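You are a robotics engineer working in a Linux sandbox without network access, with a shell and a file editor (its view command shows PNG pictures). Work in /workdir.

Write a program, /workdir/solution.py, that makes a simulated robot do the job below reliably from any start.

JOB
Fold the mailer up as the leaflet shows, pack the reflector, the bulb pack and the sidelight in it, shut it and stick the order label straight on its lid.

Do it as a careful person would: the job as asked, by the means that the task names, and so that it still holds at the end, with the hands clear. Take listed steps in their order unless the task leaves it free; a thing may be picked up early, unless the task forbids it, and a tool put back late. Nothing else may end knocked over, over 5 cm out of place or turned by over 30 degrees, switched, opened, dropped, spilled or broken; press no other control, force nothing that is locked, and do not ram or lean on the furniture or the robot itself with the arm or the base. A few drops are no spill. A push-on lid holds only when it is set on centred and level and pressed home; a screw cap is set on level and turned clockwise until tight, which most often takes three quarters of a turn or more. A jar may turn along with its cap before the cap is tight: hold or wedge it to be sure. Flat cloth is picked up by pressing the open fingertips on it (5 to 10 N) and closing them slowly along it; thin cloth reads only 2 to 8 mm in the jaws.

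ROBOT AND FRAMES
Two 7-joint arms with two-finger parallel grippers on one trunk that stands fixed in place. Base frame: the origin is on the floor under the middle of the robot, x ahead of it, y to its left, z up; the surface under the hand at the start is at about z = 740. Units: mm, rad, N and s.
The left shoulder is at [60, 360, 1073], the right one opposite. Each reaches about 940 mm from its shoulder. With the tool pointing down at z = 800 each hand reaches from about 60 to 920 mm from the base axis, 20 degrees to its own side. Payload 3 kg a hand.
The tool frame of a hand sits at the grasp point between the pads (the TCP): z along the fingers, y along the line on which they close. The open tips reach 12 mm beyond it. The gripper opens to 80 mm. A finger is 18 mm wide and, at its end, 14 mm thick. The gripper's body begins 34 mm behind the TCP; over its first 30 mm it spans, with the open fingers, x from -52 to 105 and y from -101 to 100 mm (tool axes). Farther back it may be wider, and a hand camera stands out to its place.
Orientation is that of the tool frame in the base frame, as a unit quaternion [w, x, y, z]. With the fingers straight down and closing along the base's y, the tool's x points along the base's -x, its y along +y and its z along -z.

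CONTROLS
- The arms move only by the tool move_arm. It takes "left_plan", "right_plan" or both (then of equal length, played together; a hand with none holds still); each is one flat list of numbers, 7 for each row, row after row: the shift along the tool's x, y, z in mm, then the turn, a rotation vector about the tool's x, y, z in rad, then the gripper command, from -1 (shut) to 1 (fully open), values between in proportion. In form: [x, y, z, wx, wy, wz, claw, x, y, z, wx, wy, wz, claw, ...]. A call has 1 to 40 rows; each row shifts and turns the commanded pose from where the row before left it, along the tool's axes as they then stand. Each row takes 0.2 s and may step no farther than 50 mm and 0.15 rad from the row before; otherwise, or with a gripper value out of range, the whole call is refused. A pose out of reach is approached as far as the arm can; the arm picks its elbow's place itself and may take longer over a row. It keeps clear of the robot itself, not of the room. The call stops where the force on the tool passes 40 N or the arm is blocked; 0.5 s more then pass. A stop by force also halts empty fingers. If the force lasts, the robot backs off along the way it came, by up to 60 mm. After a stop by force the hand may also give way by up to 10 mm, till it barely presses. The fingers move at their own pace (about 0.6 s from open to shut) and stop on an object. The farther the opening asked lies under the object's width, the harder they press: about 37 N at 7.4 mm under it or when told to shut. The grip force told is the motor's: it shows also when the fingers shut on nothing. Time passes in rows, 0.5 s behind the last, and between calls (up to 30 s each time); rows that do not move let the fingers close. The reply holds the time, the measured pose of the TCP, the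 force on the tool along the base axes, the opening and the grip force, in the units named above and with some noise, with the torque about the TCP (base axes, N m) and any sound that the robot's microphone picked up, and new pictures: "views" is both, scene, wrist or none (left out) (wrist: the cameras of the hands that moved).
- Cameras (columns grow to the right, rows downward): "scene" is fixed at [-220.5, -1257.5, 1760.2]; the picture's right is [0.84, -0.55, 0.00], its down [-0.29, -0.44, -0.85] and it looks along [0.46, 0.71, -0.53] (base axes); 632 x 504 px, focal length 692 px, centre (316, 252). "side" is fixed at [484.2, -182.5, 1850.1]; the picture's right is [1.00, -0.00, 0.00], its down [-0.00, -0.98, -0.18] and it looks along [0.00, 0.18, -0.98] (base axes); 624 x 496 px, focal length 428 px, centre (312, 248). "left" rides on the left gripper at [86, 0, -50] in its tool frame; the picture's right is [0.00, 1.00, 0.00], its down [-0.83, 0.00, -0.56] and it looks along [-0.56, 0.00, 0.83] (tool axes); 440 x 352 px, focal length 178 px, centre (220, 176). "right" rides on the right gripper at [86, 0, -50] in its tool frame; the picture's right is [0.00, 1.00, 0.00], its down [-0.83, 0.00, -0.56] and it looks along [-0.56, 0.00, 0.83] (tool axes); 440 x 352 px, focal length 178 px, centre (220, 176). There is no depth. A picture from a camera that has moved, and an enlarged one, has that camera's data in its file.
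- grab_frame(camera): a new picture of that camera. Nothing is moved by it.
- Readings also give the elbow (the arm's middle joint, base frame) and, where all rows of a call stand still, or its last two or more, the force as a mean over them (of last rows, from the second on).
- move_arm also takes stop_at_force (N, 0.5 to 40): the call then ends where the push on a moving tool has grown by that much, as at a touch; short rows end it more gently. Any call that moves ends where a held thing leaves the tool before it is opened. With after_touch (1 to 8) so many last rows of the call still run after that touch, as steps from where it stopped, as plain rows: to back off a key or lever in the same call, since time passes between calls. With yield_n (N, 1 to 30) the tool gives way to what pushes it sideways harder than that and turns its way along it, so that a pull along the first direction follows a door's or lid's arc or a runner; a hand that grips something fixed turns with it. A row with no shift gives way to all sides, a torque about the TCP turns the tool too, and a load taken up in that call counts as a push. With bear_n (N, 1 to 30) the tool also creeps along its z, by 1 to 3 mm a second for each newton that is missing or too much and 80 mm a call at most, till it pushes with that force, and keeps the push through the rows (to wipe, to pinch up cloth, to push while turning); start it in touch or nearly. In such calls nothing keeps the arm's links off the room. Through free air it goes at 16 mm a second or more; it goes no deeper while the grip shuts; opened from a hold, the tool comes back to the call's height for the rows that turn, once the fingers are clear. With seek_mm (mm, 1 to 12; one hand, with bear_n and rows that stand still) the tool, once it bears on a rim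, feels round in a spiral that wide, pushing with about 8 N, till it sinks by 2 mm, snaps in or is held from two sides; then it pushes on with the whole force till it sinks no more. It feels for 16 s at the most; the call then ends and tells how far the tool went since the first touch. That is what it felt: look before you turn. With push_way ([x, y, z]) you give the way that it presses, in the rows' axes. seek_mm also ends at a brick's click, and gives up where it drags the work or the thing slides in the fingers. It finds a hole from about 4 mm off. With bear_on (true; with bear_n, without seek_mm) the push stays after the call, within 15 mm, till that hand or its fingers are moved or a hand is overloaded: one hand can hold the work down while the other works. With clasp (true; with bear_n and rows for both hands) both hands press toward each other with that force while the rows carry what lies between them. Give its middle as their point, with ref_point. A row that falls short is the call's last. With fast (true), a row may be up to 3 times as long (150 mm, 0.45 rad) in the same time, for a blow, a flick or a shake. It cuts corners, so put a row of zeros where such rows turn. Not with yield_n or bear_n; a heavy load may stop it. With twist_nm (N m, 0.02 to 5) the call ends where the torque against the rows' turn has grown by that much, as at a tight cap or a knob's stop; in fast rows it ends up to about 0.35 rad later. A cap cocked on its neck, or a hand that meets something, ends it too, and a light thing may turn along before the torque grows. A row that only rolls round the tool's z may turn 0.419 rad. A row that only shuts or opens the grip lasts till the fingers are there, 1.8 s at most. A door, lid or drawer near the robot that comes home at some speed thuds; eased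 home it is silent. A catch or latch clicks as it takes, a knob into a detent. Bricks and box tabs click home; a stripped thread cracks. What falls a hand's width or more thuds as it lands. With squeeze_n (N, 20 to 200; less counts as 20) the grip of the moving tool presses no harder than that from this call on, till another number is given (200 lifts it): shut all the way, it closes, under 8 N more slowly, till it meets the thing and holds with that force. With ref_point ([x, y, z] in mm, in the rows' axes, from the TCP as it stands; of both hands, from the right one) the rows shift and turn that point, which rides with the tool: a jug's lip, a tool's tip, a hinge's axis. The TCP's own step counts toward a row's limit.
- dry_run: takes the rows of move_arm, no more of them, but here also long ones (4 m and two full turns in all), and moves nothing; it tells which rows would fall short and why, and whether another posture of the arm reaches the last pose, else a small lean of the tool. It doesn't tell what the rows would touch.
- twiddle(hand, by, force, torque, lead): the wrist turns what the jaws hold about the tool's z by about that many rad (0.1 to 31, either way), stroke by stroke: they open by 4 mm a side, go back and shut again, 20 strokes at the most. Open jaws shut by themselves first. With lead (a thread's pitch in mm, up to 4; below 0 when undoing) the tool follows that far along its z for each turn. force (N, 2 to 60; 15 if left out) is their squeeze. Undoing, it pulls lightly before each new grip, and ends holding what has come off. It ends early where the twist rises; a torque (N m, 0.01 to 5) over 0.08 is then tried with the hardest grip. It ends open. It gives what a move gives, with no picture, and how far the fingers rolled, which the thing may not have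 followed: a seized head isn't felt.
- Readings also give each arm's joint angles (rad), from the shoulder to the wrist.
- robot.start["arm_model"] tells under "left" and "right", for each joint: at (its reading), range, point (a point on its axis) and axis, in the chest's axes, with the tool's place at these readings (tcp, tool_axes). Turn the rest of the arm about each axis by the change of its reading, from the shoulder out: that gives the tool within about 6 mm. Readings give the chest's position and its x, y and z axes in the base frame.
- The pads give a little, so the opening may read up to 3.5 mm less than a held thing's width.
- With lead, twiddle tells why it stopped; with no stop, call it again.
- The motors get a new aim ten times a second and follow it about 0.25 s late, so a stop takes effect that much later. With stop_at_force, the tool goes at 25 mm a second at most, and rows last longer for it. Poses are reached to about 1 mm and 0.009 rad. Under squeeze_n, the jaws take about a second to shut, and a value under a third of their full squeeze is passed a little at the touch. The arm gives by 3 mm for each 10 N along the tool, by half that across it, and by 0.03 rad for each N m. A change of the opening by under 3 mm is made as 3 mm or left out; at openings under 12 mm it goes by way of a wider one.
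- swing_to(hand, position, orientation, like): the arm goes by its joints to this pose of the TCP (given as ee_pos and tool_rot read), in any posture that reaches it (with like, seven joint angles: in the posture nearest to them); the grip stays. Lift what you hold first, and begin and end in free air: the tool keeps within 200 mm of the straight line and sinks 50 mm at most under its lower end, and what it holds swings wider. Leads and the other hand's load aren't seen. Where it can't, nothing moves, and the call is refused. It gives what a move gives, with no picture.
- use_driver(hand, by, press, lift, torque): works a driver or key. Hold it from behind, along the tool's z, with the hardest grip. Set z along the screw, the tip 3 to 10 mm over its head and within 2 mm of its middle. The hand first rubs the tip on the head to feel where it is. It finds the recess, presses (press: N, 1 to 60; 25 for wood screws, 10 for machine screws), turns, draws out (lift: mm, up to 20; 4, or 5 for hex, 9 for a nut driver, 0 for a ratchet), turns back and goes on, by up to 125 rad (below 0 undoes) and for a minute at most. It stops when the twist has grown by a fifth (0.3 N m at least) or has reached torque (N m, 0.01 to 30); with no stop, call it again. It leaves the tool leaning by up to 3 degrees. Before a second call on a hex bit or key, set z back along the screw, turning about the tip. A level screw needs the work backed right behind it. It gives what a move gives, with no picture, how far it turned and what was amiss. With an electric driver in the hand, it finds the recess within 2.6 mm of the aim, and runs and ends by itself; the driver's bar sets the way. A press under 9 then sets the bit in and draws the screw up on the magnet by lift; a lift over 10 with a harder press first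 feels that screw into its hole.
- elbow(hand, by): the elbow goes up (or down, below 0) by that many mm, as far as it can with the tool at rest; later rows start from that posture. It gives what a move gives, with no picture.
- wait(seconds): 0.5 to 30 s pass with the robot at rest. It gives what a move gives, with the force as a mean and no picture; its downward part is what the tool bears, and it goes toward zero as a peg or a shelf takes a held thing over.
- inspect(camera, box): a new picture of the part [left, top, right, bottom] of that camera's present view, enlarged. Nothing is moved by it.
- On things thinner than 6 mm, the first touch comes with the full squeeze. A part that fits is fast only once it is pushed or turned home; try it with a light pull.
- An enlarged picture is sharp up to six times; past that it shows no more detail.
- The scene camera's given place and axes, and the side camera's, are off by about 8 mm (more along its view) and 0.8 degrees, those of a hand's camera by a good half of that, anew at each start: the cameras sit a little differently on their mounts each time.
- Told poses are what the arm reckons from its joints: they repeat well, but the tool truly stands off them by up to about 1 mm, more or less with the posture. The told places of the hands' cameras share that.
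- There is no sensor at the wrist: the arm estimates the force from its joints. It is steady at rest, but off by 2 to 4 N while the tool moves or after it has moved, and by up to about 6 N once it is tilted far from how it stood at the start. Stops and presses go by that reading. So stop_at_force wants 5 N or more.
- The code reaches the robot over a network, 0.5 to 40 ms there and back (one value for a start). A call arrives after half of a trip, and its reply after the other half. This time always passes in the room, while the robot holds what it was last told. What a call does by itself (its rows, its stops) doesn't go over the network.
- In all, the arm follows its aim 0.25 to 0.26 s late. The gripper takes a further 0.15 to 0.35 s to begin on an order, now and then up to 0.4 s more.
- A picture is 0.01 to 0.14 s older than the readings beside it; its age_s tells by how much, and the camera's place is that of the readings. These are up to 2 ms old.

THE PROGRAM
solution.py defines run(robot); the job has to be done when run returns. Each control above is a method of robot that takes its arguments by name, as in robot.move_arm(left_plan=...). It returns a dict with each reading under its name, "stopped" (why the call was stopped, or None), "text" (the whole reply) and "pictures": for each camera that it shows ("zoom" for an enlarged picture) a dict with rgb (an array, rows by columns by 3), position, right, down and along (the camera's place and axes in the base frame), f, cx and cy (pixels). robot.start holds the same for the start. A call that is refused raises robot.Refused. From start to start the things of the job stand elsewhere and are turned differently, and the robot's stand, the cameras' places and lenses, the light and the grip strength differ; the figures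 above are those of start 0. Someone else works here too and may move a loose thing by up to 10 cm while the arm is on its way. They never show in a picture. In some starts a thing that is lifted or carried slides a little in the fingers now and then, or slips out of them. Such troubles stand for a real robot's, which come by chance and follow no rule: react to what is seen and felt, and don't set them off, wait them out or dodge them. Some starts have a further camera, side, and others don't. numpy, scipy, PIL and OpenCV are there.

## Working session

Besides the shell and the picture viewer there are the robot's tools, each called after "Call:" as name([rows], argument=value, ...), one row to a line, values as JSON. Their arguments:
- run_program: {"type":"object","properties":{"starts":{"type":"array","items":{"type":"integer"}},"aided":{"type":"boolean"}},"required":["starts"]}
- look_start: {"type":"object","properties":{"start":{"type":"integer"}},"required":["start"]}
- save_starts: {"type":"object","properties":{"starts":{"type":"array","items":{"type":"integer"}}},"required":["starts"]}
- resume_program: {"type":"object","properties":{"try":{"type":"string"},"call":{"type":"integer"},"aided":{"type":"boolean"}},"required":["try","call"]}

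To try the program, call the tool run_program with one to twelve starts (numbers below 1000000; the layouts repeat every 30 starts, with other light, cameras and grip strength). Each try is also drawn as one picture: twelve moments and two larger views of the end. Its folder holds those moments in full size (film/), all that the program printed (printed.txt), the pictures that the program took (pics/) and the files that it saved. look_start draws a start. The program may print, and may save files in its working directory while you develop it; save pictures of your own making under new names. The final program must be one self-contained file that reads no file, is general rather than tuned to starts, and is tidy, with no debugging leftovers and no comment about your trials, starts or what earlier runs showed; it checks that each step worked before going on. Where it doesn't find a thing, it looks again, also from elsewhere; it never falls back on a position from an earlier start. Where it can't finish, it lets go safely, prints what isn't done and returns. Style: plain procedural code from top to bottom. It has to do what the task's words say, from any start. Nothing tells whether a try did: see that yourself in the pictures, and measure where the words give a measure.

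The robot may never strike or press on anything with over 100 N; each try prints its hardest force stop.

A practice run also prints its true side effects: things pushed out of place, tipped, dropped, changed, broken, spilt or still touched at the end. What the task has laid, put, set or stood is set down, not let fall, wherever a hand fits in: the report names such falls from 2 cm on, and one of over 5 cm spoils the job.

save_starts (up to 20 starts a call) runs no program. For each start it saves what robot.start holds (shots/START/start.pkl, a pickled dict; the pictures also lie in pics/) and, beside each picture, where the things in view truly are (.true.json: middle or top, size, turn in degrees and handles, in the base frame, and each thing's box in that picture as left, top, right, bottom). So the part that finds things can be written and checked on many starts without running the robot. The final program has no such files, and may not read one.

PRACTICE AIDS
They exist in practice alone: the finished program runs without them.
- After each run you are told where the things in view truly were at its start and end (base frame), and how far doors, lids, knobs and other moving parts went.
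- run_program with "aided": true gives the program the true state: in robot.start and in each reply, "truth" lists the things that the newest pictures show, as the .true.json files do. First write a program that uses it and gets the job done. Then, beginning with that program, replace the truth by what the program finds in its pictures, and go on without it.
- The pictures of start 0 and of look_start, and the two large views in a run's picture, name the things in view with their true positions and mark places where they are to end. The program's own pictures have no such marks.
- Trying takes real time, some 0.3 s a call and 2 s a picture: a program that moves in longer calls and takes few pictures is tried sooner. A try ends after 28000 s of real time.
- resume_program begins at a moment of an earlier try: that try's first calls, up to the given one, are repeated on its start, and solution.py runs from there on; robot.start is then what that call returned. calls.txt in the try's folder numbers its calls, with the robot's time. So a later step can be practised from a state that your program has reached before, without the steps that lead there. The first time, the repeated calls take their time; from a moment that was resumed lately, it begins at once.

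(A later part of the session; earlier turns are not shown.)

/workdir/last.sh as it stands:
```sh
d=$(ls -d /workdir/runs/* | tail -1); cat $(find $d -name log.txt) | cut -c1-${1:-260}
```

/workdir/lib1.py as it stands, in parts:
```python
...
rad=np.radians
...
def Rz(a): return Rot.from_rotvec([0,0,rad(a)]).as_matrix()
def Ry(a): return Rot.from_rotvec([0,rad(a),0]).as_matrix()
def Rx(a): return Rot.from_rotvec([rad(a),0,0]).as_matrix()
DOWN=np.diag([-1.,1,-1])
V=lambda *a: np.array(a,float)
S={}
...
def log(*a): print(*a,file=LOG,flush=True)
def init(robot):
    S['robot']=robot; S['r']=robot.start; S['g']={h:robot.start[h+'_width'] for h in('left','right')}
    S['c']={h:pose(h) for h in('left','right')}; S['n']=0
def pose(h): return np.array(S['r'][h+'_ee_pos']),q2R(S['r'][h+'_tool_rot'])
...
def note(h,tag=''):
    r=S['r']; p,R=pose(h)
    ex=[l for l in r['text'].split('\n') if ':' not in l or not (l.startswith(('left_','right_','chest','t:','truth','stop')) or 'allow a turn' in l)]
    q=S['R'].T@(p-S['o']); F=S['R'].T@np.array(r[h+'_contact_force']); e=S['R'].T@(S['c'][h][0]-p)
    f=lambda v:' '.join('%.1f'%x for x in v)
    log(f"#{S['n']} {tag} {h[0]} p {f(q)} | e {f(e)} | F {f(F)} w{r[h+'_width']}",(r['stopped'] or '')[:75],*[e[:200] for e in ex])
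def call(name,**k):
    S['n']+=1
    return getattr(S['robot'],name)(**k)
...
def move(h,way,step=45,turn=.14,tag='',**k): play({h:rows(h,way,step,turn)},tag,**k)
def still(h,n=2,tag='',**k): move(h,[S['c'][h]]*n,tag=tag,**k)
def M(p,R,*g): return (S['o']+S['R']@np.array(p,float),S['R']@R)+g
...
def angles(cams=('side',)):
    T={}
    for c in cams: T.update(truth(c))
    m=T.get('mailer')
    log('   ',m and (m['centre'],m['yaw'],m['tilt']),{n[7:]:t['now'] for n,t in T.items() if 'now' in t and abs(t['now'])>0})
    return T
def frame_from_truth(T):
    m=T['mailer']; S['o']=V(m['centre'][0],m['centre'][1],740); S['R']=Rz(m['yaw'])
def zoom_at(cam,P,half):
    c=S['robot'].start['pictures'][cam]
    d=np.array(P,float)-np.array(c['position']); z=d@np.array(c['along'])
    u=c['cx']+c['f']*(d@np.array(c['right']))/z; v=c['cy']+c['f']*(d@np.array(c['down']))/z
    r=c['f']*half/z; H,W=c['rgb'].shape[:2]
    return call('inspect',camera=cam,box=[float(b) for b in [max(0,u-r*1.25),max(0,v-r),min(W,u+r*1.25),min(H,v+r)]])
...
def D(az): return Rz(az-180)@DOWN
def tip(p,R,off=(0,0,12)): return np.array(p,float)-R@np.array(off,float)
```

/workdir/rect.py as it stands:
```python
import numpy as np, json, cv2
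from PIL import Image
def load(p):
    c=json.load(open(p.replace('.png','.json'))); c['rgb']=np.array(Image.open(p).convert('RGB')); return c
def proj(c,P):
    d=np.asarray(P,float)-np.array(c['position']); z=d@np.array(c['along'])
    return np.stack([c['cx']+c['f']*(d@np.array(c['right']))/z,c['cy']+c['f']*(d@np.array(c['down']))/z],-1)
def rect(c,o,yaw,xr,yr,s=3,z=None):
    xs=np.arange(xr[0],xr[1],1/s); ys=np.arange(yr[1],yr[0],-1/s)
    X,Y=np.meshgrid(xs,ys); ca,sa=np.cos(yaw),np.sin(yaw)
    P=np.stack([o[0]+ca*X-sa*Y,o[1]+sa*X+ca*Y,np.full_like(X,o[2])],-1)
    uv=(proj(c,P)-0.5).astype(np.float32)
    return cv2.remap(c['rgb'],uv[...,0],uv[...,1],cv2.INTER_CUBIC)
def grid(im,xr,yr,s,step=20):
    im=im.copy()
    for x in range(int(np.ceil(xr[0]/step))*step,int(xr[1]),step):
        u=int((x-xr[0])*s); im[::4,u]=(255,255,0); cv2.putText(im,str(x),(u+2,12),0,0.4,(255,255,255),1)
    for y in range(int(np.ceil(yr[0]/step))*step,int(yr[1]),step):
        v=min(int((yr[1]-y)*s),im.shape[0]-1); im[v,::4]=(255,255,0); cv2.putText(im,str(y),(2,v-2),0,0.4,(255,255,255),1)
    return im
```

```bash
cd /workdir; cat lib1.py > solution.py; cat >> solution.py <<'E'
def run(robot):
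    init(robot); frame_from_truth({t['name']:t for t in robot.start['truth']})
    move('right',[M((200,-100,200),D(-90),0)])
    RL=Rx(-20)@D(-90)
    move('left',[M((-100,80,200),RL,70),M(tip((30,40,12),RL),RL)])
    move('left',[M(tip((30,40,-3),RL),RL)],step=1.5); still('left')
    R=Rx(10)@D(-90)
    R=D(-90);hw=9
    move('right',[M((-30+60,-135,100),R,0),M(tip((30,-135,6),R),R)])
    y0=-114.5-hw+4
    move('right',[M(tip((30,y0-8,.3),R),R)],step=3);still('right')
    move('right',[M(tip((30,y0,.3),R),R)],step=2);still('right')
    angles()
    for a in (3,6,10,15,20,30):
        move('right',[M(tip((30,y0+63*(1-np.cos(rad(a))),.3+63*np.sin(rad(a))),R),R)],step=2)
        angles()
    note('left')
    move('right',[M(tip((30,-140,30),R),R)])
    angles()
E
sed -i "s/if 'now' in t and abs(t\['now'\])>0/if 'now' in t and abs(t['now'])>1.5/" lib1.py solution.py
```

```text
(no output)
```

Call:
run_program(starts=[16], aided=true)

```text
start 16: the program ran to its end; ended at 25 s after 24 calls; force stops 0; side effects: sp mailer is still touched; picture: runs/008_start16/film.png
truly, at the start (base frame, mm): mailer middle [399.0, -116.0, 741.0], turned -97.0 degrees; reflector middle [551.0, 97.0, 748.0], turned -25.0 degrees; mailer inside top [403.0, -117.0, 743.0], turned -97.0 degrees; bulb pack middle [509.0, 237.0, 748.0], turned 145.0 degrees; sidelight middle [395.0, 198.0, 748.0], turned 157.0 degrees; order label middle [369.0, -465.0, 816.0], turned -117.0 degrees; mailer right lid wing middle [550.0, -236.0, 741.0], turned to 0.0 degrees (shut 90.0, open 0.0); mailer right back ear middle [467.0, -233.0, 741.0], turned to 0.0 degrees (shut 90.0, open 0.0); mailer lid middle [562.0, -136.0, 741.0], turned to -0.0 degrees (shut 90.0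, open 0.0); mailer tuck flap middle [639.0, -146.0, 741.0], turned to -0.0 degrees (shut 90.0, open 0.0); mailer back wall middle [481.0, -126.0, 741.0], turned to -0.0 degrees (shut 90.0, open 0.0); mailer left inner wall middle [422.0, 71.0, 741.0], turned to -0.0 degrees (shut 90.0, open 0.0); mailer right outer wall middle [384.0, -235.0, 741.0], turned to -0.0 degrees (shut 90.0, open 0.0); mailer right wall top middle [380.0, -270.0, 741.0], turned to -0.0 degrees (shut 90.0, open 0.0); mailer right inner wall middle [376.0, -304.0, 741.0], turned to -0.0 degrees (shut 90.0, open 0.0); mailer left wall top middle [418.0, 37.0, 741.0], turned to -0.0 degrees (shut 90.0, open 0.0)
truly, at the end (base frame, mm): mailer middle [402.0, -117.0, 742.0], turned -97.0 degrees; reflector middle [551.0, 97.0, 748.0], turned -25.0 degrees; mailer inside top [406.0, -118.0, 743.0], turned -97.0 degrees; bulb pack middle [509.0, 237.0, 748.0], turned 145.0 degrees; sidelight middle [395.0, 198.0, 748.0], turned 157.0 degrees; order label middle [369.0, -465.0, 816.0], turned -117.0 degrees; mailer back wall middle [484.0, -128.0, 742.0], turned to 0.2 degrees (shut 90.0, open 0.0); mailer front wall middle [320.0, -107.0, 742.0], turned to 1.0 degrees (shut 90.0, open 0.0); mailer right back ear middle [469.0, -234.0, 742.0], turned to 0.1 degrees (shut 90.0, open 0.0); mailer right outer wall middle [387.0, -236.0, 742.0], turned to 0.3 degrees (shut 90.0, open 0.0); mailer right front ear middle [307.0, -214.0, 742.0], turned to 0.0 degrees (shut 90.0, open 0.0); mailer lid middle [565.0, -138.0, 742.0], turned to 0.0 degrees (shut 90.0, open 0.0); mailer right wall top middle [382.0, -271.0, 742.0], turned to -0.0 degrees (shut 90.0, open 0.0); mailer right lid wing middle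 [552.0, -237.0, 742.0], turned to 0.0 degrees (shut 90.0, open 0.0); mailer left back ear middle [496.0, -21.0, 742.0], turned to 0.0 degrees (shut 90.0, open 0.0); mailer left front ear middle [334.0, 0.0, 742.0], turned to -0.0 degrees (shut 90.0, open 0.0)
truly, parts that move: mailer right lid wing turns from 90 (shut) to 0 (open) degrees: 0 at the start, 0 to 0 on the way, 0 at the end; mailer right back ear turns from 90 (shut) to 0 (open) degrees: 0 at the start, 0 to 0.1 on the way, 0.1 at the end; mailer lid turns from 90 (shut) to 0 (open) degrees: -0 at the start, -0 to -0 on the way, 0 at the end; mailer tuck flap turns from 90 (shut) to 0 (open) degrees: -0 at the start, -0 to -0 on the way, -0 at the end; mailer back wall turns from 90 (shut) to 0 (open) degrees: -0 at the start, -0 to 2.8 on the way, 0.2 at the end; mailer left inner wall turns from 90 (shut) to 0 (open) degrees: -0 at the start, -0 to -0 on the way, -0 at the end; mailer right outer wall turns from 90 (shut) to 0 (open) degrees: -0 at the start, -0 to 0.3 on the way, 0.3 at the end; mailer right wall top turns from 90 (shut) to 0 (open) degrees: -0 at the start, -0 to -0 on the way, -0 at the end
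```

```bash
cd /workdir; sh last.sh
```

```text
#1  r p 195.6 -83.2 209.1 | e 0.0 0.0 0.0 | F -1.1 -0.2 0.2 w0.0  right hand out of reach, approached as far as the arm can: row 8 (row 8: joint 2, 4 at its end (1 is at the shoulder); short by 20.0 mm and 0.0 rad)
#2  l p 29.6 44.9 23.3 | e 0.4 -0.8 -0.0 | F 0.6 -0.5 -0.8 w70.0 
#3  l p 29.5 44.7 16.9 | e 0.5 -0.6 -8.6 | F -7.7 -7.8 18.0 w70.0 
#4  l p 29.6 44.8 16.9 | e 0.4 -0.7 -8.6 | F -7.6 -7.8 18.1 w70.0 
#5  r p 29.4 -134.9 18.2 | e 0.6 -0.1 -0.2 | F -0.5 0.3 0.9 w0.0 
#6  r p 29.7 -127.0 12.6 | e 0.3 -0.5 -0.3 | F -1.6 -0.5 1.1 w0.0 
#7  r p 29.6 -127.0 12.6 | e 0.4 -0.5 -0.3 | F -1.5 -0.2 1.1 w0.0 
#8  r p 29.3 -121.7 12.4 | e 0.7 2.2 -0.1 | F 0.5 -11.4 2.2 w0.0 
#9  r p 29.1 -121.5 12.4 | e 0.9 2.0 -0.1 | F -0.2 -10.8 2.0 w0.0 
    ([401.0, -117.0, 742.0], -97.0, 0) {}
#11  r p 29.0 -121.0 15.4 | e 1.0 1.6 0.2 | F -1.9 -7.8 -0.2 w0.0 
    ([401.0, -117.0, 742.0], -97.0, 1) {}
#13  r p 29.1 -120.8 17.9 | e 0.9 1.7 1.0 | F 0.4 -6.4 -1.2 w0.0 
    ([401.0, -117.0, 743.0], -97.0, 2) {'back wall': 1.6}
#15  r p 29.2 -120.1 22.2 | e 0.8 1.6 1.0 | F -0.6 -7.2 -0.9 w0.0 
    ([402.0, -117.0, 744.0], -97.0, 3) {'back wall': 2.8, 'front wall': 1.6}
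#17  r p 29.3 -116.9 28.6 | e 0.7 -0.4 0.0 | F -0.3 2.1 0.3 w0.0 
    ([402.0, -117.0, 742.0], -97.0, 0) {}
#19  r p 29.2 -114.7 33.5 | e 0.8 -1.0 0.3 | F 0.9 1.7 -1.9 w0.0 
    ([402.0, -117.0, 742.0], -97.0, 0) {}
#21  r p 29.8 -110.6 44.3 | e 0.2 -0.5 -0.5 | F -1.2 -0.2 -0.2 w0.0 
    ([402.0, -117.0, 742.0], -97.0, 0) {}
#22  l p 31.0 47.4 16.8 | e -1.0 -3.3 -8.5 | F -1.8 -2.2 14.4 w69.3 
#23  r p 29.6 -139.1 42.0 | e 0.4 -0.9 0.0 | F -0.7 2.6 0.7 w0.0 
    ([402.0, -117.0, 742.0], -97.0, 0) {}
```

```bash
cd /workdir; python3 - <<'E'
from rect import *
W=Image.new('RGB',(5*400,4*300))
for s in range(20):
    c=load(f'shots/{s}/pics/000_side.png')
    xr=(-800,800);yr=(0,1200)
    im=rect(c,(0,0,741),-np.pi/2,xr,yr,.25)
    im=grid(im,xr,yr,.25,200); cv2.putText(im,str(s),(360,290),0,.8,(0,255,0),2)
    W.paste(Image.fromarray(im),((s%5)*400,(s//5)*300))
W.save('tmp/a.png')
E
```

```text
(no output)
```

View /workdir/tmp/a.png

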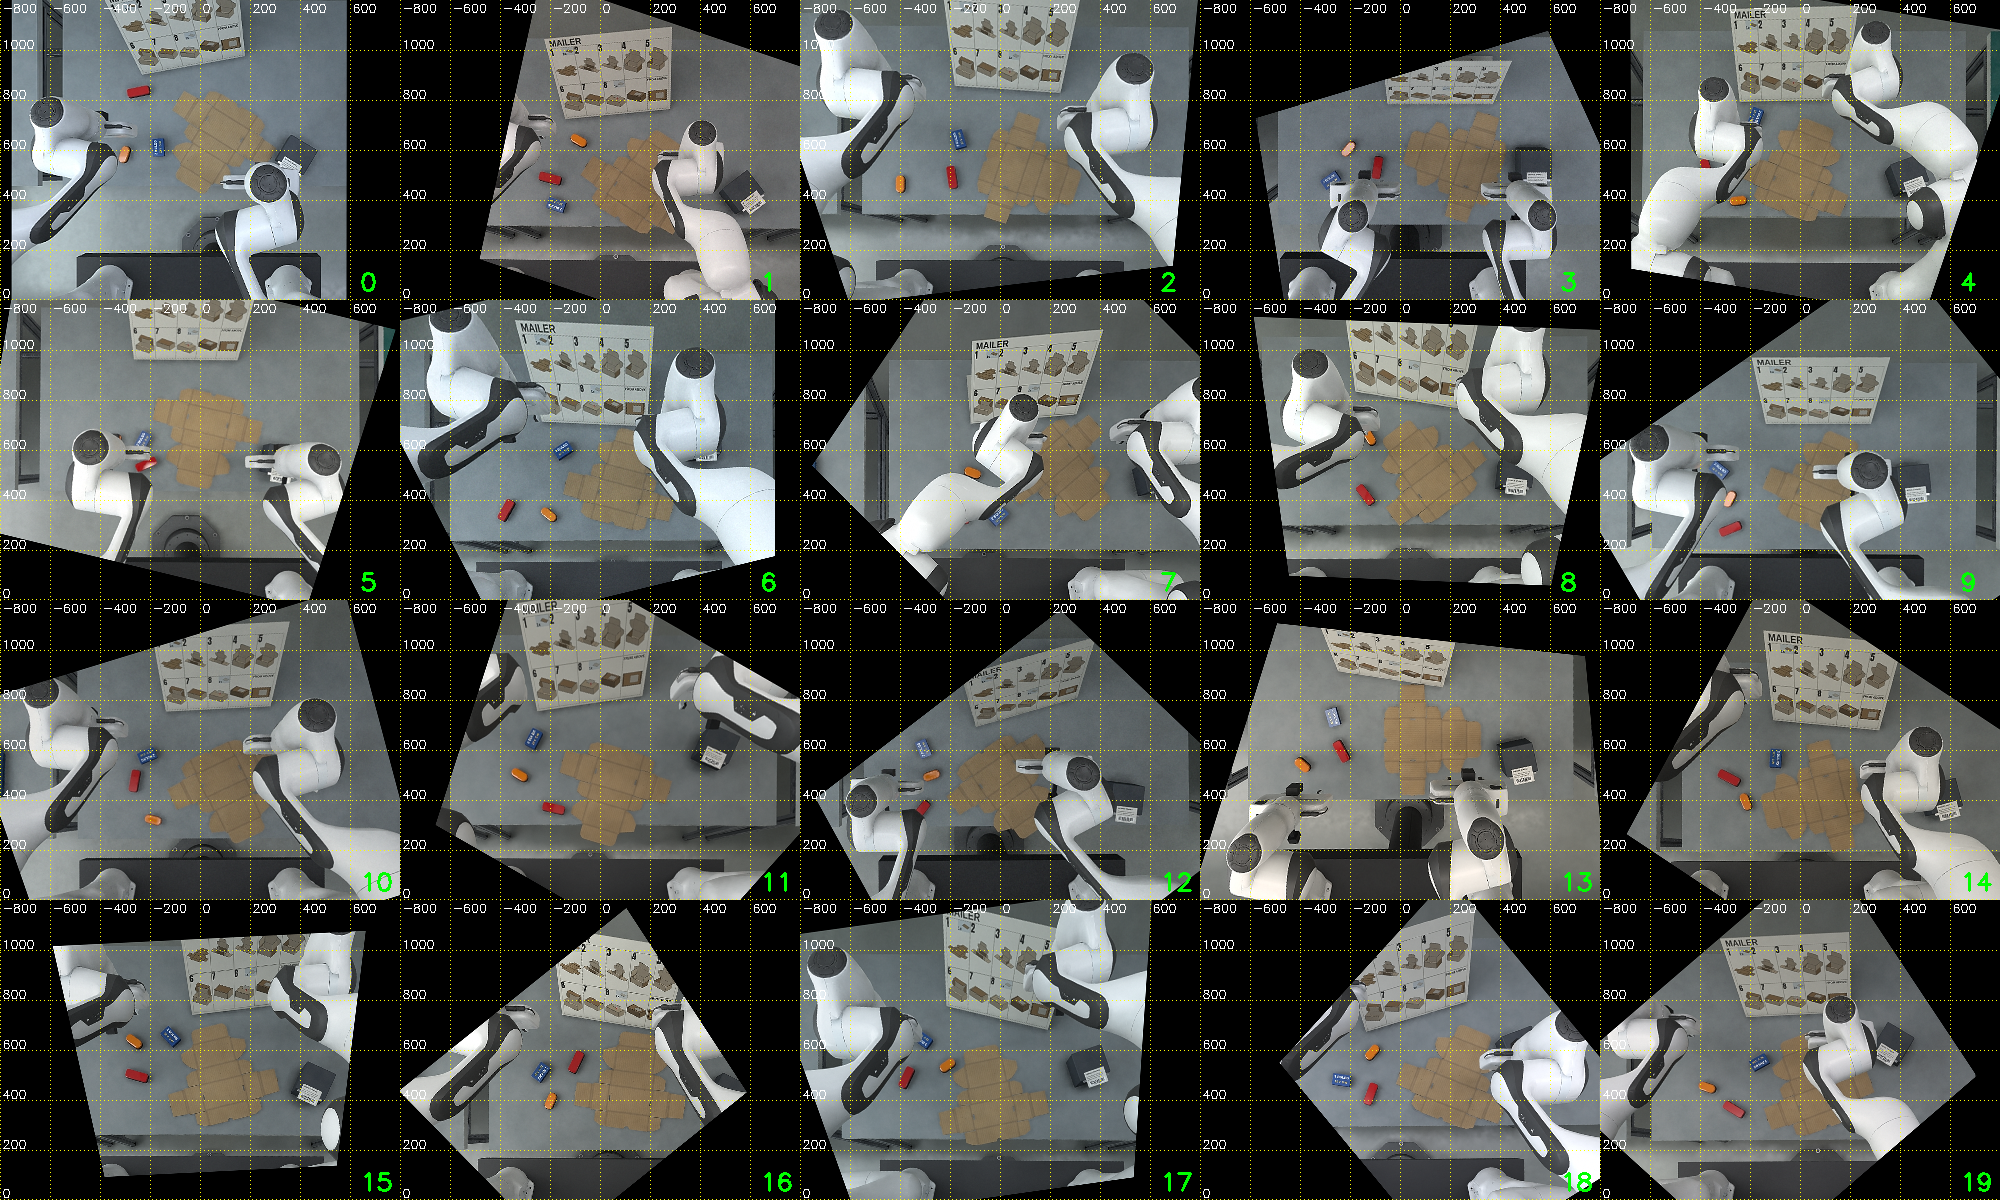

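```bash
cd /workdir; cat >> lib1.py <<'E'
def drag(h,o,yaw,at=(0,30)):
    R=D(-90)
    move(h,[M((at[0],at[1],150),R,80),M(tip((at[0],at[1],8),R),R)])
    move(h,[M(tip((at[0],at[1],0),R),R)],step=2)
    S['o']=V(o[0],o[1],740); S['R']=Rz(yaw)
    move(h,[M(tip((at[0],at[1],0),R),R)],step=15,turn=.08); still(h)
    move(h,[M(tip((at[0],at[1],8),R),R)],step=4)
    move(h,[M(tip((at[0],at[1],100),R),R)])
def park(h):
    move(h,[(pose(h)[0]+V(0,0,60),S['c'][h][1]),(V(480,330 if h=='left' else -380,1000),DOWN)])
E
cat lib1.py > solution.py; cat >> solution.py <<'E'
def run(robot):
    init(robot); frame_from_truth({t['name']:t for t in robot.start['truth']})
    park('right');drag('left',(490,-50),-90)
    frame_from_truth(angles())
    RL=Rx(-30)@D(-90)
    move('left',[M(tip((0,-5,100),RL),RL,70),M(tip((0,-5,12),RL),RL)])
    move('left',[M(tip((0,-5,0),RL),RL)],step=1.5); still('left')
    R=D(-90);hw=9
    move('right',[M((200,-160,150),R,0),M((30,-160,100),R,0),M(tip((30,-135,6),R),R)])
    y0=-114.5-hw+4
    move('right',[M(tip((30,y0-8,.3),R),R)],step=3)
    move('right',[M(tip((30,y0,.3),R),R)],step=2)
    angles()
    for a in (5,10,15,20,30,40):
        move('right',[M(tip((30,y0+63*(1-np.cos(rad(a))),.3+63*np.sin(rad(a))),R),R)],step=2)
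        angles()
    note('left')
    zoom_at('scene',M((0,0,30),R)[0],150)
    move('right',[M(tip((30,-140,50),R),R)])
    angles()
E
```

```text
(no output)
```

Call:
run_program(starts=[4], aided=true)

```text
start 4: the program ran to its end; ended at 36 s after 30 calls; force stops 1, the hardest at 40 N; side effects: sp mailer is still touched; picture: runs/009_start4/film.png
truly, at the start (base frame, mm): mailer middle [472.0, 40.0, 741.0], turned -111.0 degrees; reflector middle [532.0, 387.0, 748.0], turned 16.0 degrees; mailer inside top [475.0, 39.0, 743.0], turned -111.0 degrees; bulb pack middle [744.0, 193.0, 748.0], turned 160.0 degrees; sidelight middle [409.0, 261.0, 748.0], turned 97.0 degrees; order label middle [445.0, -419.0, 816.0], turned -70.0 degrees; mailer right lid wing middle [588.0, -113.0, 741.0], turned to 0.0 degrees (shut 90.0, open 0.0); mailer tuck flap middle [697.0, -48.0, 741.0], turned to -0.0 degrees (shut 90.0, open 0.0); mailer lid middle [625.0, -20.0, 741.0], turned to -0.0 degrees (shut 90.0, open 0.0); mailer left inner wall middle [541.0, 216.0, 741.0], turned to -0.0 degrees (shut 90.0, open 0.0); mailer left wall top middle [528.0, 184.0, 741.0], turned to -0.0 degrees (shut 90.0, open 0.0); mailer right back ear middle [508.0, -90.0, 741.0], turned to 0.0 degrees (shut 90.0, open 0.0); mailer left outer wall middle [516.0, 152.0, 741.0], turned to -0.0 degrees (shut 90.0, open 0.0); mailer left front ear middle [435.0, 170.0, 741.0], turned to -0.0 degrees (shut 90.0, open 0.0); mailer back wall middle [549.0, 10.0, 741.0], turned to -0.0 degrees (shut 90.0, open 0.0); mailer left lid wing middle [661.0, 73.0, 741.0], turned to 0.0 degrees (shut 90.0, open 0.0)
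truly, at the end (base frame, mm): mailer middle [473.0, 39.0, 741.0], turned -111.0 degrees; reflector middle [532.0, 387.0, 748.0], turned 16.0 degrees; mailer inside top [477.0, 38.0, 743.0], turned -111.0 degrees; bulb pack middle [744.0, 193.0, 748.0], turned 160.0 degrees; sidelight middle [409.0, 261.0, 748.0], turned 97.0 degrees; order label middle [445.0, -419.0, 816.0], turned -70.0 degrees; mailer back wall middle [550.0, 9.0, 742.0], turned to 0.0 degrees (shut 90.0, open 0.0); mailer front wall middle [396.0, 69.0, 742.0], turned to 0.6 degrees (shut 90.0, open 0.0); mailer right front ear middle [358.0, -31.0, 742.0], turned to 0.0 degrees (shut 90.0, open 0.0); mailer right outer wall middle [429.0, -72.0, 741.0], turned to 0.0 degrees (shut 90.0, open 0.0); mailer left outer wall middle [516.0, 151.0, 742.0], turned to 0.2 degrees (shut 90.0, open 0.0); mailer right back ear middle [510.0, -90.0, 742.0], turned to 0.0 degrees (shut 90.0, open 0.0); mailer left back ear middle [588.0, 110.0, 742.0], turned to 0.0 degrees (shut 90.0, open 0.0); mailer left front ear middle [436.0, 169.0, 742.0], turned to 0.0 degrees (shut 90.0, open 0.0); mailer right wall top middle [417.0, -105.0, 742.0], turned to -0.0 degrees (shut 90.0, open 0.0); mailer left wall top middle [529.0, 184.0, 742.0], turned to -0.0 degrees (shut 90.0, open 0.0)
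truly, parts that move: mailer right lid wing turns from 90 (shut) to 0 (open) degrees: 0 at the start, 0 to 0 on the way, -0 at the end; mailer tuck flap turns from 90 (shut) to 0 (open) degrees: -0 at the start, -0 to -0 on the way, -0 at the end; mailer lid turns from 90 (shut) to 0 (open) degrees: -0 at the start, -0 to -0 on the way, -0 at the end; mailer left inner wall turns from 90 (shut) to 0 (open) degrees: -0 at the start, -0 to -0 on the way, -0 at the end; mailer left wall top turns from 90 (shut) to 0 (open) degrees: -0 at the start, -0 to -0 on the way, -0 at the end; mailer right back ear turns from 90 (shut) to 0 (open) degrees: 0 at the start, 0 to 0 on the way, 0 at the end; mailer left outer wall turns from 90 (shut) to 0 (open) degrees: -0 at the start, -0 to 0.2 on the way, 0.2 at the end; mailer left front ear turns from 90 (shut) to 0 (open) degrees: -0 at the start, -0 to -0 on the way, 0 at the end
```

```bash
cd /workdir; sh last.sh
```

```text
#1  r p 389.1 158.1 259.7 | e 0.2 -0.2 0.3 | F -2.8 -1.1 -1.7 w80.0 
#2  l p 0.7 29.3 19.8 | e -0.7 0.7 0.2 | F -2.9 -1.3 1.4 w80.0 
#3  l p 0.1 29.8 15.5 | e -0.1 0.2 -3.5 | F -2.8 -5.0 10.4 w80.0 
#4  l p -77.8 10.6 15.5 | e 0.0 0.0 0.0 | F -2.4 -0.5 0.7 w80.0 stopped in row 2 (left hand): the force on the tool passed its limit at 40 
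#5  l p -77.8 10.5 15.5 | e 0.0 0.1 0.0 | F -2.4 -0.4 0.8 w80.0 
#6  l p -0.4 30.0 19.4 | e 0.4 -0.0 0.6 | F -1.7 -0.4 1.0 w80.0 
#7  l p -0.4 29.7 111.9 | e 0.4 0.3 0.1 | F -0.2 -0.3 0.1 w80.0 
    ([472.0, 40.0, 741.0], -111.0, 0) {}
#9  l p 0.3 0.4 22.6 | e -0.3 0.6 -0.2 | F -1.1 -0.4 -0.1 w70.0 
#10  l p 0.1 0.6 17.9 | e -0.1 0.4 -7.5 | F -4.0 -9.3 22.3 w70.0 
#11  l p 0.1 0.6 17.9 | e -0.1 0.4 -7.5 | F -4.0 -9.2 22.8 w70.0 
#12  r p 30.8 -135.7 17.9 | e -0.8 0.7 0.1 | F -1.7 2.0 -1.8 w0.0 
#13  r p 30.0 -128.4 12.8 | e 0.0 0.9 -0.5 | F -2.5 1.7 -0.7 w0.0 
#14  r p 30.5 -123.7 12.7 | e -0.5 4.2 -0.4 | F -0.2 -8.3 1.1 w0.0 
    ([472.0, 40.0, 741.0], -111.0, 0) {}
#16  r p 30.6 -123.2 16.4 | e -0.6 4.0 1.4 | F -0.3 -6.3 -1.0 w0.0 
    ([473.0, 40.0, 741.0], -111.0, 0) {'front wall': 3.6}
#18  r p 30.0 -118.9 23.4 | e -0.0 0.4 -0.2 | F -1.2 0.3 -2.0 w0.0 
    ([473.0, 40.0, 741.0], -111.0, 0) {}
#20  r p 30.4 -117.8 28.6 | e -0.4 0.5 0.0 | F -2.0 1.0 -2.2 w0.0 
    ([473.0, 40.0, 741.0], -111.0, 0) {}
#22  r p 30.5 -116.6 33.6 | e -0.5 0.9 0.2 | F -2.4 0.9 -2.5 w0.0 
    ([473.0, 40.0, 741.0], -111.0, 0) {}
#24  r p 30.8 -111.2 43.7 | e -0.8 0.2 0.1 | F -1.4 1.3 -2.1 w0.0 
    ([473.0, 39.0, 741.0], -111.0, 0) {}
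#26  r p 30.7 -111.4 43.7 | e -0.7 6.7 9.1 | F -1.3 1.2 -2.2 w0.0 
    ([473.0, 39.0, 741.0], -111.0, 0) {}
#27  l p 0.6 1.8 17.9 | e -0.6 -0.8 -7.5 | F -3.1 -6.3 21.3 w70.0 
#29  r p 30.6 -146.8 53.3 | e -0.6 6.8 8.7 | F -2.5 0.2 -2.2 w0.0 
    ([473.0, 39.0, 741.0], -111.0, 0) {}
```

```bash
cd /workdir; python3 - <<'E'
s=open('lib1.py').read()
s=s.replace("if ':' not in l or not (l.startswith(('left_','right_','chest','t:','truth','stop')) or 'allow a turn' in l)]","if not (l.startswith(('left_','right_','chest','t:','truth','stopped in','stops so')) or 'allow a turn' in l)]")
open('lib1.py','w').write(s)
E
cat lib1.py > solution.py; cat >> solution.py <<'E'
def run(robot):
    init(robot); frame_from_truth({t['name']:t for t in robot.start['truth']})
    park('right')
    h='left';R=D(-90)
    move(h,[M((0,30,150),R,80),M(tip((0,30,8),R),R)])
    move(h,[M(tip((0,30,1.5),R),R)],step=2)
    move(h,[M(tip((10,30,1.5),R),R)],step=2); angles()
    move(h,[M(tip((30,30,1.5),R),R)],step=5); angles()
    move(h,[M(tip((60,40,1.5),R),Rz(10)@R)],step=5,turn=.03); angles()
    move(h,[M(tip((80,60,1.5),R),Rz(21)@R)],step=5,turn=.03,bear_n=6); angles()
    move(h,[M(tip((80,60,60),R),Rz(21)@R)])
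    frame_from_truth(angles())
    RL=Rx(-30)@D(-90)
    move('left',[M(tip((0,10,100),RL),RL,70),M(tip((0,10,12),RL),RL)])
    move('left',[M(tip((0,10,0),RL),RL)],step=1.5); still('left')
    for R,hw,g in ((D(0),13.5,0),(D(0),-10,20)):
        move('right',[M((30,-160,100),R,g),M(tip((30,-114.5-hw-4,10),R),R)])
        y0=-114.5-hw+4
        if g: R=Rx(0)@R
        move('right',[M(tip((30,y0-8,.3+(3 if g else 0)),R),R)],step=3)
        if g: break
        move('right',[M(tip((30,y0,.3),R),R)],step=2)
        angles()
        for a in (4,8,12,16,20,30):
            move('right',[M(tip((30,y0+63*(1-np.cos(rad(a))),.3+63*np.sin(rad(a))),R),R)],step=2)
            angles()
        log(S['r']['text'])
        zoom_at('scene',M((0,-60,30),R)[0],150)
        move('right',[M(tip((30,-140,50),R),R)])
        angles()
E
```

```text
(no output)
```

Call:
run_program(starts=[4], aided=true)

```text
start 4: the program ran to its end; ended at 56 s after 39 calls; force stops 3, the hardest at 40 N; side effects: sp mailer is still touched; picture: runs/010_start4/film.png
truly, at the start (base frame, mm): mailer middle [472.0, 40.0, 741.0], turned -111.0 degrees; reflector middle [532.0, 387.0, 748.0], turned 16.0 degrees; mailer inside top [475.0, 39.0, 743.0], turned -111.0 degrees; bulb pack middle [744.0, 193.0, 748.0], turned 160.0 degrees; sidelight middle [409.0, 261.0, 748.0], turned 97.0 degrees; order label middle [445.0, -419.0, 816.0], turned -70.0 degrees; mailer right lid wing middle [588.0, -113.0, 741.0], turned to 0.0 degrees (shut 90.0, open 0.0); mailer tuck flap middle [697.0, -48.0, 741.0], turned to -0.0 degrees (shut 90.0, open 0.0); mailer lid middle [625.0, -20.0, 741.0], turned to -0.0 degrees (shut 90.0, open 0.0); mailer left inner wall middle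 [541.0, 216.0, 741.0], turned to -0.0 degrees (shut 90.0, open 0.0); mailer left wall top middle [528.0, 184.0, 741.0], turned to -0.0 degrees (shut 90.0, open 0.0); mailer right back ear middle [508.0, -90.0, 741.0], turned to 0.0 degrees (shut 90.0, open 0.0); mailer left outer wall middle [516.0, 152.0, 741.0], turned to -0.0 degrees (shut 90.0, open 0.0); mailer left front ear middle [435.0, 170.0, 741.0], turned to -0.0 degrees (shut 90.0, open 0.0); mailer back wall middle [549.0, 10.0, 741.0], turned to -0.0 degrees (shut 90.0, open 0.0); mailer left lid wing middle [661.0, 73.0, 741.0], turned to 0.0 degrees (shut 90.0, open 0.0)
truly, at the end (base frame, mm): mailer middle [472.0, 32.0, 741.0], turned -110.0 degrees; reflector middle [532.0, 387.0, 748.0], turned 16.0 degrees; mailer inside top [476.0, 31.0, 743.0], turned -110.0 degrees; bulb pack middle [744.0, 193.0, 748.0], turned 160.0 degrees; sidelight middle [409.0, 261.0, 748.0], turned 97.0 degrees; order label middle [445.0, -419.0, 816.0], turned -70.0 degrees; mailer back wall middle [550.0, 3.0, 741.0], turned to 0.0 degrees (shut 90.0, open 0.0); mailer front wall middle [395.0, 61.0, 742.0], turned to 0.0 degrees (shut 90.0, open 0.0); mailer left outer wall middle [514.0, 145.0, 742.0], turned to 0.0 degrees (shut 90.0, open 0.0); mailer right outer wall middle [430.0, -80.0, 741.0], turned to 0.0 degrees (shut 90.0, open 0.0); mailer left back ear middle [586.0, 104.0, 742.0], turned to 0.1 degrees (shut 90.0, open 0.0); mailer right back ear middle [511.0, -97.0, 742.0], turned to 0.0 degrees (shut 90.0, open 0.0); mailer left front ear middle [434.0, 162.0, 742.0], turned to 0.0 degrees (shut 90.0, open 0.0); mailer right front ear middle [358.0, -40.0, 742.0], turned to 0.0 degrees (shut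 90.0, open 0.0); mailer lid middle [626.0, -25.0, 741.0], turned to -0.0 degrees (shut 90.0, open 0.0); mailer left wall top middle [527.0, 177.0, 742.0], turned to 0.0 degrees (shut 90.0, open 0.0)
truly, parts that move: mailer right lid wing turns from 90 (shut) to 0 (open) degrees: 0 at the start, 0 to 0 on the way, 0 at the end; mailer tuck flap turns from 90 (shut) to 0 (open) degrees: -0 at the start, -0 to -0 on the way, -0 at the end; mailer lid turns from 90 (shut) to 0 (open) degrees: -0 at the start, -0 to -0 on the way, -0 at the end; mailer left inner wall turns from 90 (shut) to 0 (open) degrees: -0 at the start, -0 to -0 on the way, -0 at the end; mailer left wall top turns from 90 (shut) to 0 (open) degrees: -0 at the start, -0 to -0 on the way, 0 at the end; mailer right back ear turns from 90 (shut) to 0 (open) degrees: 0 at the start, 0 to 0 on the way, 0 at the end; mailer left outer wall turns from 90 (shut) to 0 (open) degrees: -0 at the start, -0 to -0 on the way, 0 at the end; mailer left front ear turns from 90 (shut) to 0 (open) degrees: -0 at the start, -0 to -0 on the way, 0 at the end
```

```bash
cd /workdir; sh last.sh | grep -v -E "^(left_|right_|chest)"
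```

```text
#1  r p 389.4 157.9 260.0 | e -0.1 0.1 0.0 | F -2.9 -1.0 -1.8 w80.0 
#2  l p 0.6 29.1 20.4 | e -0.6 0.9 -0.4 | F -3.0 -1.7 1.2 w80.0 
#3  l p 0.3 29.0 15.5 | e -0.3 1.0 -2.0 | F -2.1 -3.3 5.9 w80.0 
#4  l p 9.7 30.0 15.7 | e 0.3 0.0 -2.2 | F -4.5 -1.5 5.0 w80.0 
    ([471.0, 39.0, 741.0], -111.0, 0) {}
#6  l p 24.6 29.5 15.7 | e 0.0 0.0 0.0 | F -1.2 -2.7 0.2 w80.0 stopped in row 4 (left hand): the force on the tool passed its limit at 40 
    ([471.0, 38.0, 741.0], -111.0, 0) {}
#8  l p 41.9 34.7 15.5 | e 0.0 0.0 0.0 | F -1.7 -1.2 1.2 w80.0 stopped in row 6 (left hand): the force on the tool passed its limit at 40 
    ([471.0, 36.0, 742.0], -111.0, 0) {}
#10  l p 65.4 50.5 15.6 | e 0.0 0.0 0.0 | F -1.7 -1.9 1.9 w80.0 stopped in row 8 (left hand): the force on the tool passed its limit at 40 
    ([472.0, 33.0, 741.0], -110.0, 0) {}
#12  l p 79.8 59.5 71.9 | e 0.2 0.5 0.1 | F -1.4 0.4 -0.2 w80.0 
    ([472.0, 33.0, 741.0], -110.0, 0) {}
#14  l p 0.1 16.2 23.1 | e -0.1 -0.2 -0.7 | F -2.5 -1.1 0.2 w70.0 
#15  l p 0.1 15.9 17.7 | e -0.1 0.1 -7.3 | F -4.1 -8.5 20.0 w70.0 
#16  l p 0.0 16.0 17.7 | e -0.0 0.0 -7.3 | F -4.0 -8.5 19.9 w70.0 
#17  r p 99.2 -99.7 131.0 | e 0.0 0.0 0.0 | F -1.3 0.4 -2.9 w0.0  right hand out of reach, approached as far as the arm can: row 10 (row 10: the arm would meet the other arm; short by 14.0 mm and 0.035 rad)
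#19  r p 99.2 -99.7 131.0 | e -69.2 -32.3 -118.7 | F -1.3 0.3 -2.8 w0.0 
#20  r p 100.0 -99.2 131.4 | e -70.0 -24.8 -119.1 | F -1.6 0.7 -2.8 w0.0 
    ([472.0, 32.0, 741.0], -110.0, 0) {}
#22  r p 99.4 -98.6 135.8 | e -69.4 -25.2 -119.1 | F -1.5 0.5 -3.4 w0.0 
    ([472.0, 32.0, 741.0], -110.0, 0) {}
#24  r p 99.9 -97.7 140.3 | e -69.9 -25.7 -119.2 | F -1.9 1.7 -2.4 w0.0 
    ([472.0, 32.0, 741.0], -110.0, 0) {}
#26  r p 99.7 -97.5 144.4 | e -69.7 -25.1 -119.0 | F -0.8 -0.5 -1.8 w0.0 
    ([472.0, 32.0, 741.0], -110.0, 0) {}
#28  r p 100.1 -96.4 149.1 | e -70.1 -25.2 -119.4 | F -1.4 -0.8 -2.9 w0.0 
    ([472.0, 32.0, 741.0], -110.0, 0) {}
#30  r p 100.8 -94.8 152.5 | e -70.8 -25.4 -118.7 | F -2.9 -0.5 -2.5 w0.0 
    ([472.0, 32.0, 741.0], -110.0, 0) {}
#32  r p 101.5 -90.2 163.4 | e -71.5 -25.3 -119.6 | F -1.8 2.0 -3.3 w0.0 
    ([472.0, 32.0, 741.0], -110.0, 0) {}
t: 41.7
right joints allow a turn about the tool's z of: [1.745, 0.0]
stops so far: 3, the hardest at 40 N
#35  r p 96.0 -114.0 181.3 | e -66.0 -26.0 -119.3 | F -1.4 2.0 -1.3 w0.0 
    ([472.0, 32.0, 741.0], -110.0, 0) {}
#37  r p 102.0 -91.3 154.0 | e 0.0 0.0 0.0 | F -3.1 0.3 -1.5 w20.0  right hand out of reach, approached as far as the arm can: row 4 (row 4: the arm would meet the other arm; short by 16.0 mm and 0.0 rad)
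#39  r p 101.1 -91.0 154.3 | e -71.1 -17.5 -139.0 | F -3.1 0.6 -1.1 w20.0 
```

```bash
cd /workdir; cat lib1.py > solution.py; cat >> solution.py <<'E'
def run(robot):
    init(robot); frame_from_truth({t['name']:t for t in robot.start['truth']})
    park('right')
    h='left'
    for name,R,g,low in (('closed',D(-90),0,0),('y10',Rx(-10)@D(-90),60,1.2),('y25',Rx(-25)@D(-90),60,2.7),('y45',Rx(-45)@D(-90),60,4.5),('x15',Ry(-15)@D(-90),0,3.5)):
        log(name)
        frame_from_truth(angles())
        move(h,[M(tip((0,0,40),R),R,g),M(tip((0,0,6+low),R),R)])
        z=low+3-3
        move(h,[M(tip((0,0,z),R),R)],step=1.5)
        move(h,[M(tip((20,0,z),R),R)],step=2); angles()
        move(h,[M(tip((0,0,z),R),R)],step=2); angles()
        move(h,[M(tip((0,0,10),R),R)],step=3)
E
```

```text
(no output)
```

Call:
run_program(starts=[4], aided=true)

```text
start 4: the program ran to its end; ended at 43 s after 41 calls; force stops 2, the hardest at 40 N; side effects: none; picture: runs/011_start4/film.png
truly, at the start (base frame, mm): mailer middle [472.0, 40.0, 741.0], turned -111.0 degrees; reflector middle [532.0, 387.0, 748.0], turned 16.0 degrees; mailer inside top [475.0, 39.0, 743.0], turned -111.0 degrees; bulb pack middle [744.0, 193.0, 748.0], turned 160.0 degrees; sidelight middle [409.0, 261.0, 748.0], turned 97.0 degrees; order label middle [445.0, -419.0, 816.0], turned -70.0 degrees; mailer right lid wing middle [588.0, -113.0, 741.0], turned to 0.0 degrees (shut 90.0, open 0.0); mailer tuck flap middle [697.0, -48.0, 741.0], turned to -0.0 degrees (shut 90.0, open 0.0); mailer lid middle [625.0, -20.0, 741.0], turned to -0.0 degrees (shut 90.0, open 0.0); mailer left inner wall middle [541.0, 216.0, 741.0], turned to -0.0 degrees (shut 90.0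, open 0.0); mailer left wall top middle [528.0, 184.0, 741.0], turned to -0.0 degrees (shut 90.0, open 0.0); mailer right back ear middle [508.0, -90.0, 741.0], turned to 0.0 degrees (shut 90.0, open 0.0); mailer left outer wall middle [516.0, 152.0, 741.0], turned to -0.0 degrees (shut 90.0, open 0.0); mailer left front ear middle [435.0, 170.0, 741.0], turned to -0.0 degrees (shut 90.0, open 0.0); mailer back wall middle [549.0, 10.0, 741.0], turned to -0.0 degrees (shut 90.0, open 0.0); mailer left lid wing middle [661.0, 73.0, 741.0], turned to 0.0 degrees (shut 90.0, open 0.0)
truly, at the end (base frame, mm): mailer middle [474.0, 36.0, 741.0], turned -111.0 degrees; reflector middle [532.0, 387.0, 748.0], turned 16.0 degrees; mailer inside top [478.0, 35.0, 743.0], turned -111.0 degrees; bulb pack middle [744.0, 193.0, 748.0], turned 160.0 degrees; sidelight middle [409.0, 261.0, 748.0], turned 97.0 degrees; order label middle [445.0, -419.0, 816.0], turned -70.0 degrees; mailer front wall middle [397.0, 66.0, 742.0], turned to 0.1 degrees (shut 90.0, open 0.0); mailer back wall middle [552.0, 6.0, 741.0], turned to 0.0 degrees (shut 90.0, open 0.0); mailer left outer wall middle [518.0, 148.0, 742.0], turned to 0.0 degrees (shut 90.0, open 0.0); mailer right outer wall middle [431.0, -76.0, 742.0], turned to 0.0 degrees (shut 90.0, open 0.0); mailer left front ear middle [437.0, 166.0, 742.0], turned to 0.1 degrees (shut 90.0, open 0.0); mailer left back ear middle [589.0, 107.0, 742.0], turned to 0.1 degrees (shut 90.0, open 0.0); mailer right front ear middle [359.0, -34.0, 742.0], turned to 0.0 degrees (shut 90.0, open 0.0); mailer right back ear middle [511.0, -94.0, 742.0], turned to 0.0 degrees (shut 90.0, open 0.0); mailer left wall top middle [531.0, 181.0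, 742.0], turned to 0.0 degrees (shut 90.0, open 0.0); mailer right wall top middle [418.0, -108.0, 742.0], turned to 0.0 degrees (shut 90.0, open 0.0)
truly, parts that move: mailer right lid wing turns from 90 (shut) to 0 (open) degrees: 0 at the start, 0 to 0 on the way, 0 at the end; mailer tuck flap turns from 90 (shut) to 0 (open) degrees: -0 at the start, -0 to -0 on the way, -0 at the end; mailer lid turns from 90 (shut) to 0 (open) degrees: -0 at the start, -0 to -0 on the way, -0 at the end; mailer left inner wall turns from 90 (shut) to 0 (open) degrees: -0 at the start, -0 to -0 on the way, -0 at the end; mailer left wall top turns from 90 (shut) to 0 (open) degrees: -0 at the start, -0 to -0 on the way, 0 at the end; mailer right back ear turns from 90 (shut) to 0 (open) degrees: 0 at the start, 0 to 0 on the way, 0 at the end; mailer left outer wall turns from 90 (shut) to 0 (open) degrees: -0 at the start, -0 to 0.1 on the way, 0 at the end; mailer left front ear turns from 90 (shut) to 0 (open) degrees: -0 at the start, -0 to 0.1 on the way, 0.1 at the end
```

```bash
cd /workdir; sh last.sh | grep -v -E "^(left_|right_|chest)"
```

```text
#1  r p 389.1 158.1 259.7 | e 0.2 -0.2 0.3 | F -2.8 -1.1 -1.7 w80.0 
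closed
    ([472.0, 40.0, 741.0], -111.0, 0) {}
#3  l p 0.5 -0.1 18.6 | e -0.5 0.1 -0.6 | F -2.5 -1.4 1.0 w0.0 
#4  l p 0.1 -0.1 15.5 | e -0.1 0.1 -3.5 | F -4.0 -4.3 10.7 w0.0 
#5  l p 1.7 -0.3 15.8 | e 0.0 0.0 0.0 | F -1.6 -0.7 1.4 w5.0 stopped in row 3 (left hand): the force on the tool passed its limit at 40 
    ([472.0, 40.0, 741.0], -111.0, 0) {}
#7  l p 1.6 -0.3 15.6 | e -1.6 0.3 -3.6 | F 1.8 -5.2 10.5 w0.0 
    ([472.0, 40.0, 741.0], -111.0, 0) {}
#9  l p -1.1 0.6 21.4 | e 1.1 -0.6 0.6 | F -1.7 -1.0 1.3 w0.0 
y10
    ([472.0, 40.0, 741.0], -111.0, 0) {}
#11  l p -0.4 2.5 18.8 | e 0.4 -0.4 0.2 | F -2.9 -1.4 0.0 w59.8 
#12  l p -0.7 2.3 16.7 | e 0.7 -0.2 -3.7 | F -3.7 -6.2 10.8 w59.8 
#13  l p 17.1 3.9 16.8 | e 2.9 -1.8 -3.8 | F -7.6 -1.0 9.8 w59.0 
    ([471.0, 35.0, 741.0], -111.0, 0) {}
#15  l p 3.0 3.3 16.7 | e -3.0 -1.2 -3.7 | F 4.0 -0.5 9.0 w59.2 
    ([473.0, 38.0, 741.0], -111.0, 0) {}
#17  l p -0.3 2.7 20.9 | e 0.3 -0.6 0.9 | F -3.4 -0.3 1.0 w59.8 
y25
    ([473.0, 39.0, 741.0], -111.0, 0) {}
#19  l p -0.5 5.4 19.4 | e 0.5 -0.3 0.2 | F -2.3 -0.5 -0.9 w59.8 
#20  l p -0.8 5.4 17.7 | e 0.8 -0.3 -4.1 | F -3.6 -5.6 13.4 w59.8 
#21  l p 16.1 8.3 17.9 | e 3.9 -3.2 -4.3 | F -10.8 -0.3 11.9 w59.0 
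    ([472.0, 31.0, 741.0], -111.0, 0) {}
#23  l p 2.8 7.0 18.0 | e -2.8 -1.9 -4.4 | F 6.3 -2.8 12.5 w59.0 
    ([473.0, 36.0, 741.0], -111.0, 0) {}
#25  l p -0.9 5.4 20.1 | e 0.9 -0.4 0.8 | F -1.2 -1.5 0.8 w59.8 
y45
    ([473.0, 37.0, 742.0], -111.0, 0) {}
#27  l p -0.5 9.6 18.2 | e 0.5 -1.1 0.8 | F -1.5 0.4 5.2 w59.8 
#28  l p -0.6 9.5 17.8 | e 0.6 -1.0 -4.8 | F -3.8 -6.3 18.4 w59.5 
#29  l p 0.1 10.4 18.1 | e 0.0 0.0 0.0 | F -2.9 -0.7 2.0 w59.5 stopped in row 5 (left hand): the force on the tool passed its limit at 40 
    ([473.0, 36.0, 741.0], -111.0, 0) {}
#31  l p 0.3 10.3 17.9 | e -0.3 -1.8 -4.9 | F -2.6 0.1 13.3 w59.8 
    ([473.0, 36.0, 741.0], -111.0, 0) {}
#33  l p -0.3 8.2 18.2 | e 0.3 0.2 0.3 | F -2.1 -0.9 0.9 w59.5 
x15
    ([473.0, 36.0, 741.0], -111.0, 0) {}
#35  l p -2.5 -0.3 21.0 | e -0.6 0.3 0.1 | F -1.9 0.0 0.1 w0.0 
#36  l p -3.2 -0.0 17.7 | e 0.1 0.0 -2.6 | F -2.1 -2.6 8.2 w0.0 
#37  l p 14.8 0.4 17.6 | e 2.1 -0.4 -2.5 | F -7.4 -1.0 8.1 w0.0 
    ([472.0, 29.0, 741.0], -111.0, 0) {}
#39  l p 1.2 -0.7 17.8 | e -4.3 0.7 -2.7 | F 4.8 -3.1 9.0 w0.0 
    ([474.0, 36.0, 741.0], -111.0, 0) {}
#41  l p -2.9 -0.5 21.5 | e -0.2 0.5 0.1 | F -1.4 -0.2 -0.3 w0.0 
```

```bash
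cd /workdir; cat lib1.py > solution.py; cat >> solution.py <<'E'
def run(robot):
    init(robot); frame_from_truth({t['name']:t for t in robot.start['truth']})
    # yaw 180: mailer +Y = robot right, +X = toward robot
    RH=Rx(-25)@D(90)
    move('right',[M(tip((0,10,150),RH),RH,60),M(tip((0,10,10),RH),RH)])
    move('right',[M(tip((0,10,0),RH),RH)],step=1.5)
    R=D(0); off=(0,53.5*np.sign((R.T@V(0,1,0))[1]),12)
    P=lambda y,z: M(tip((30,y,z),R,off),R)
    move('left',[P(-130,100)+(80,),P(-120,6)])
    move('left',[P(-118,.3)],step=3)
    move('left',[P(-111.5,.3)],step=2)
    def arc(a,r=60): return P(-51.5-r*np.cos(rad(a))+1.2*np.sin(rad(a)),1.5+r*np.sin(rad(a))-1.2*np.cos(rad(a)))
    a0=0
    for a in (5,10,20,30,45):
        move('left',[arc(x) for x in np.arange(a0+2.5,a+.1,2.5)]); a0=a
        angles()
    zoom_at('scene',M((0,-60,30),R)[0],150)
    move('left',[P(-130,40)])
    angles()
    call('wait',seconds=10)
    angles()
E
```

```text
(no output)
```

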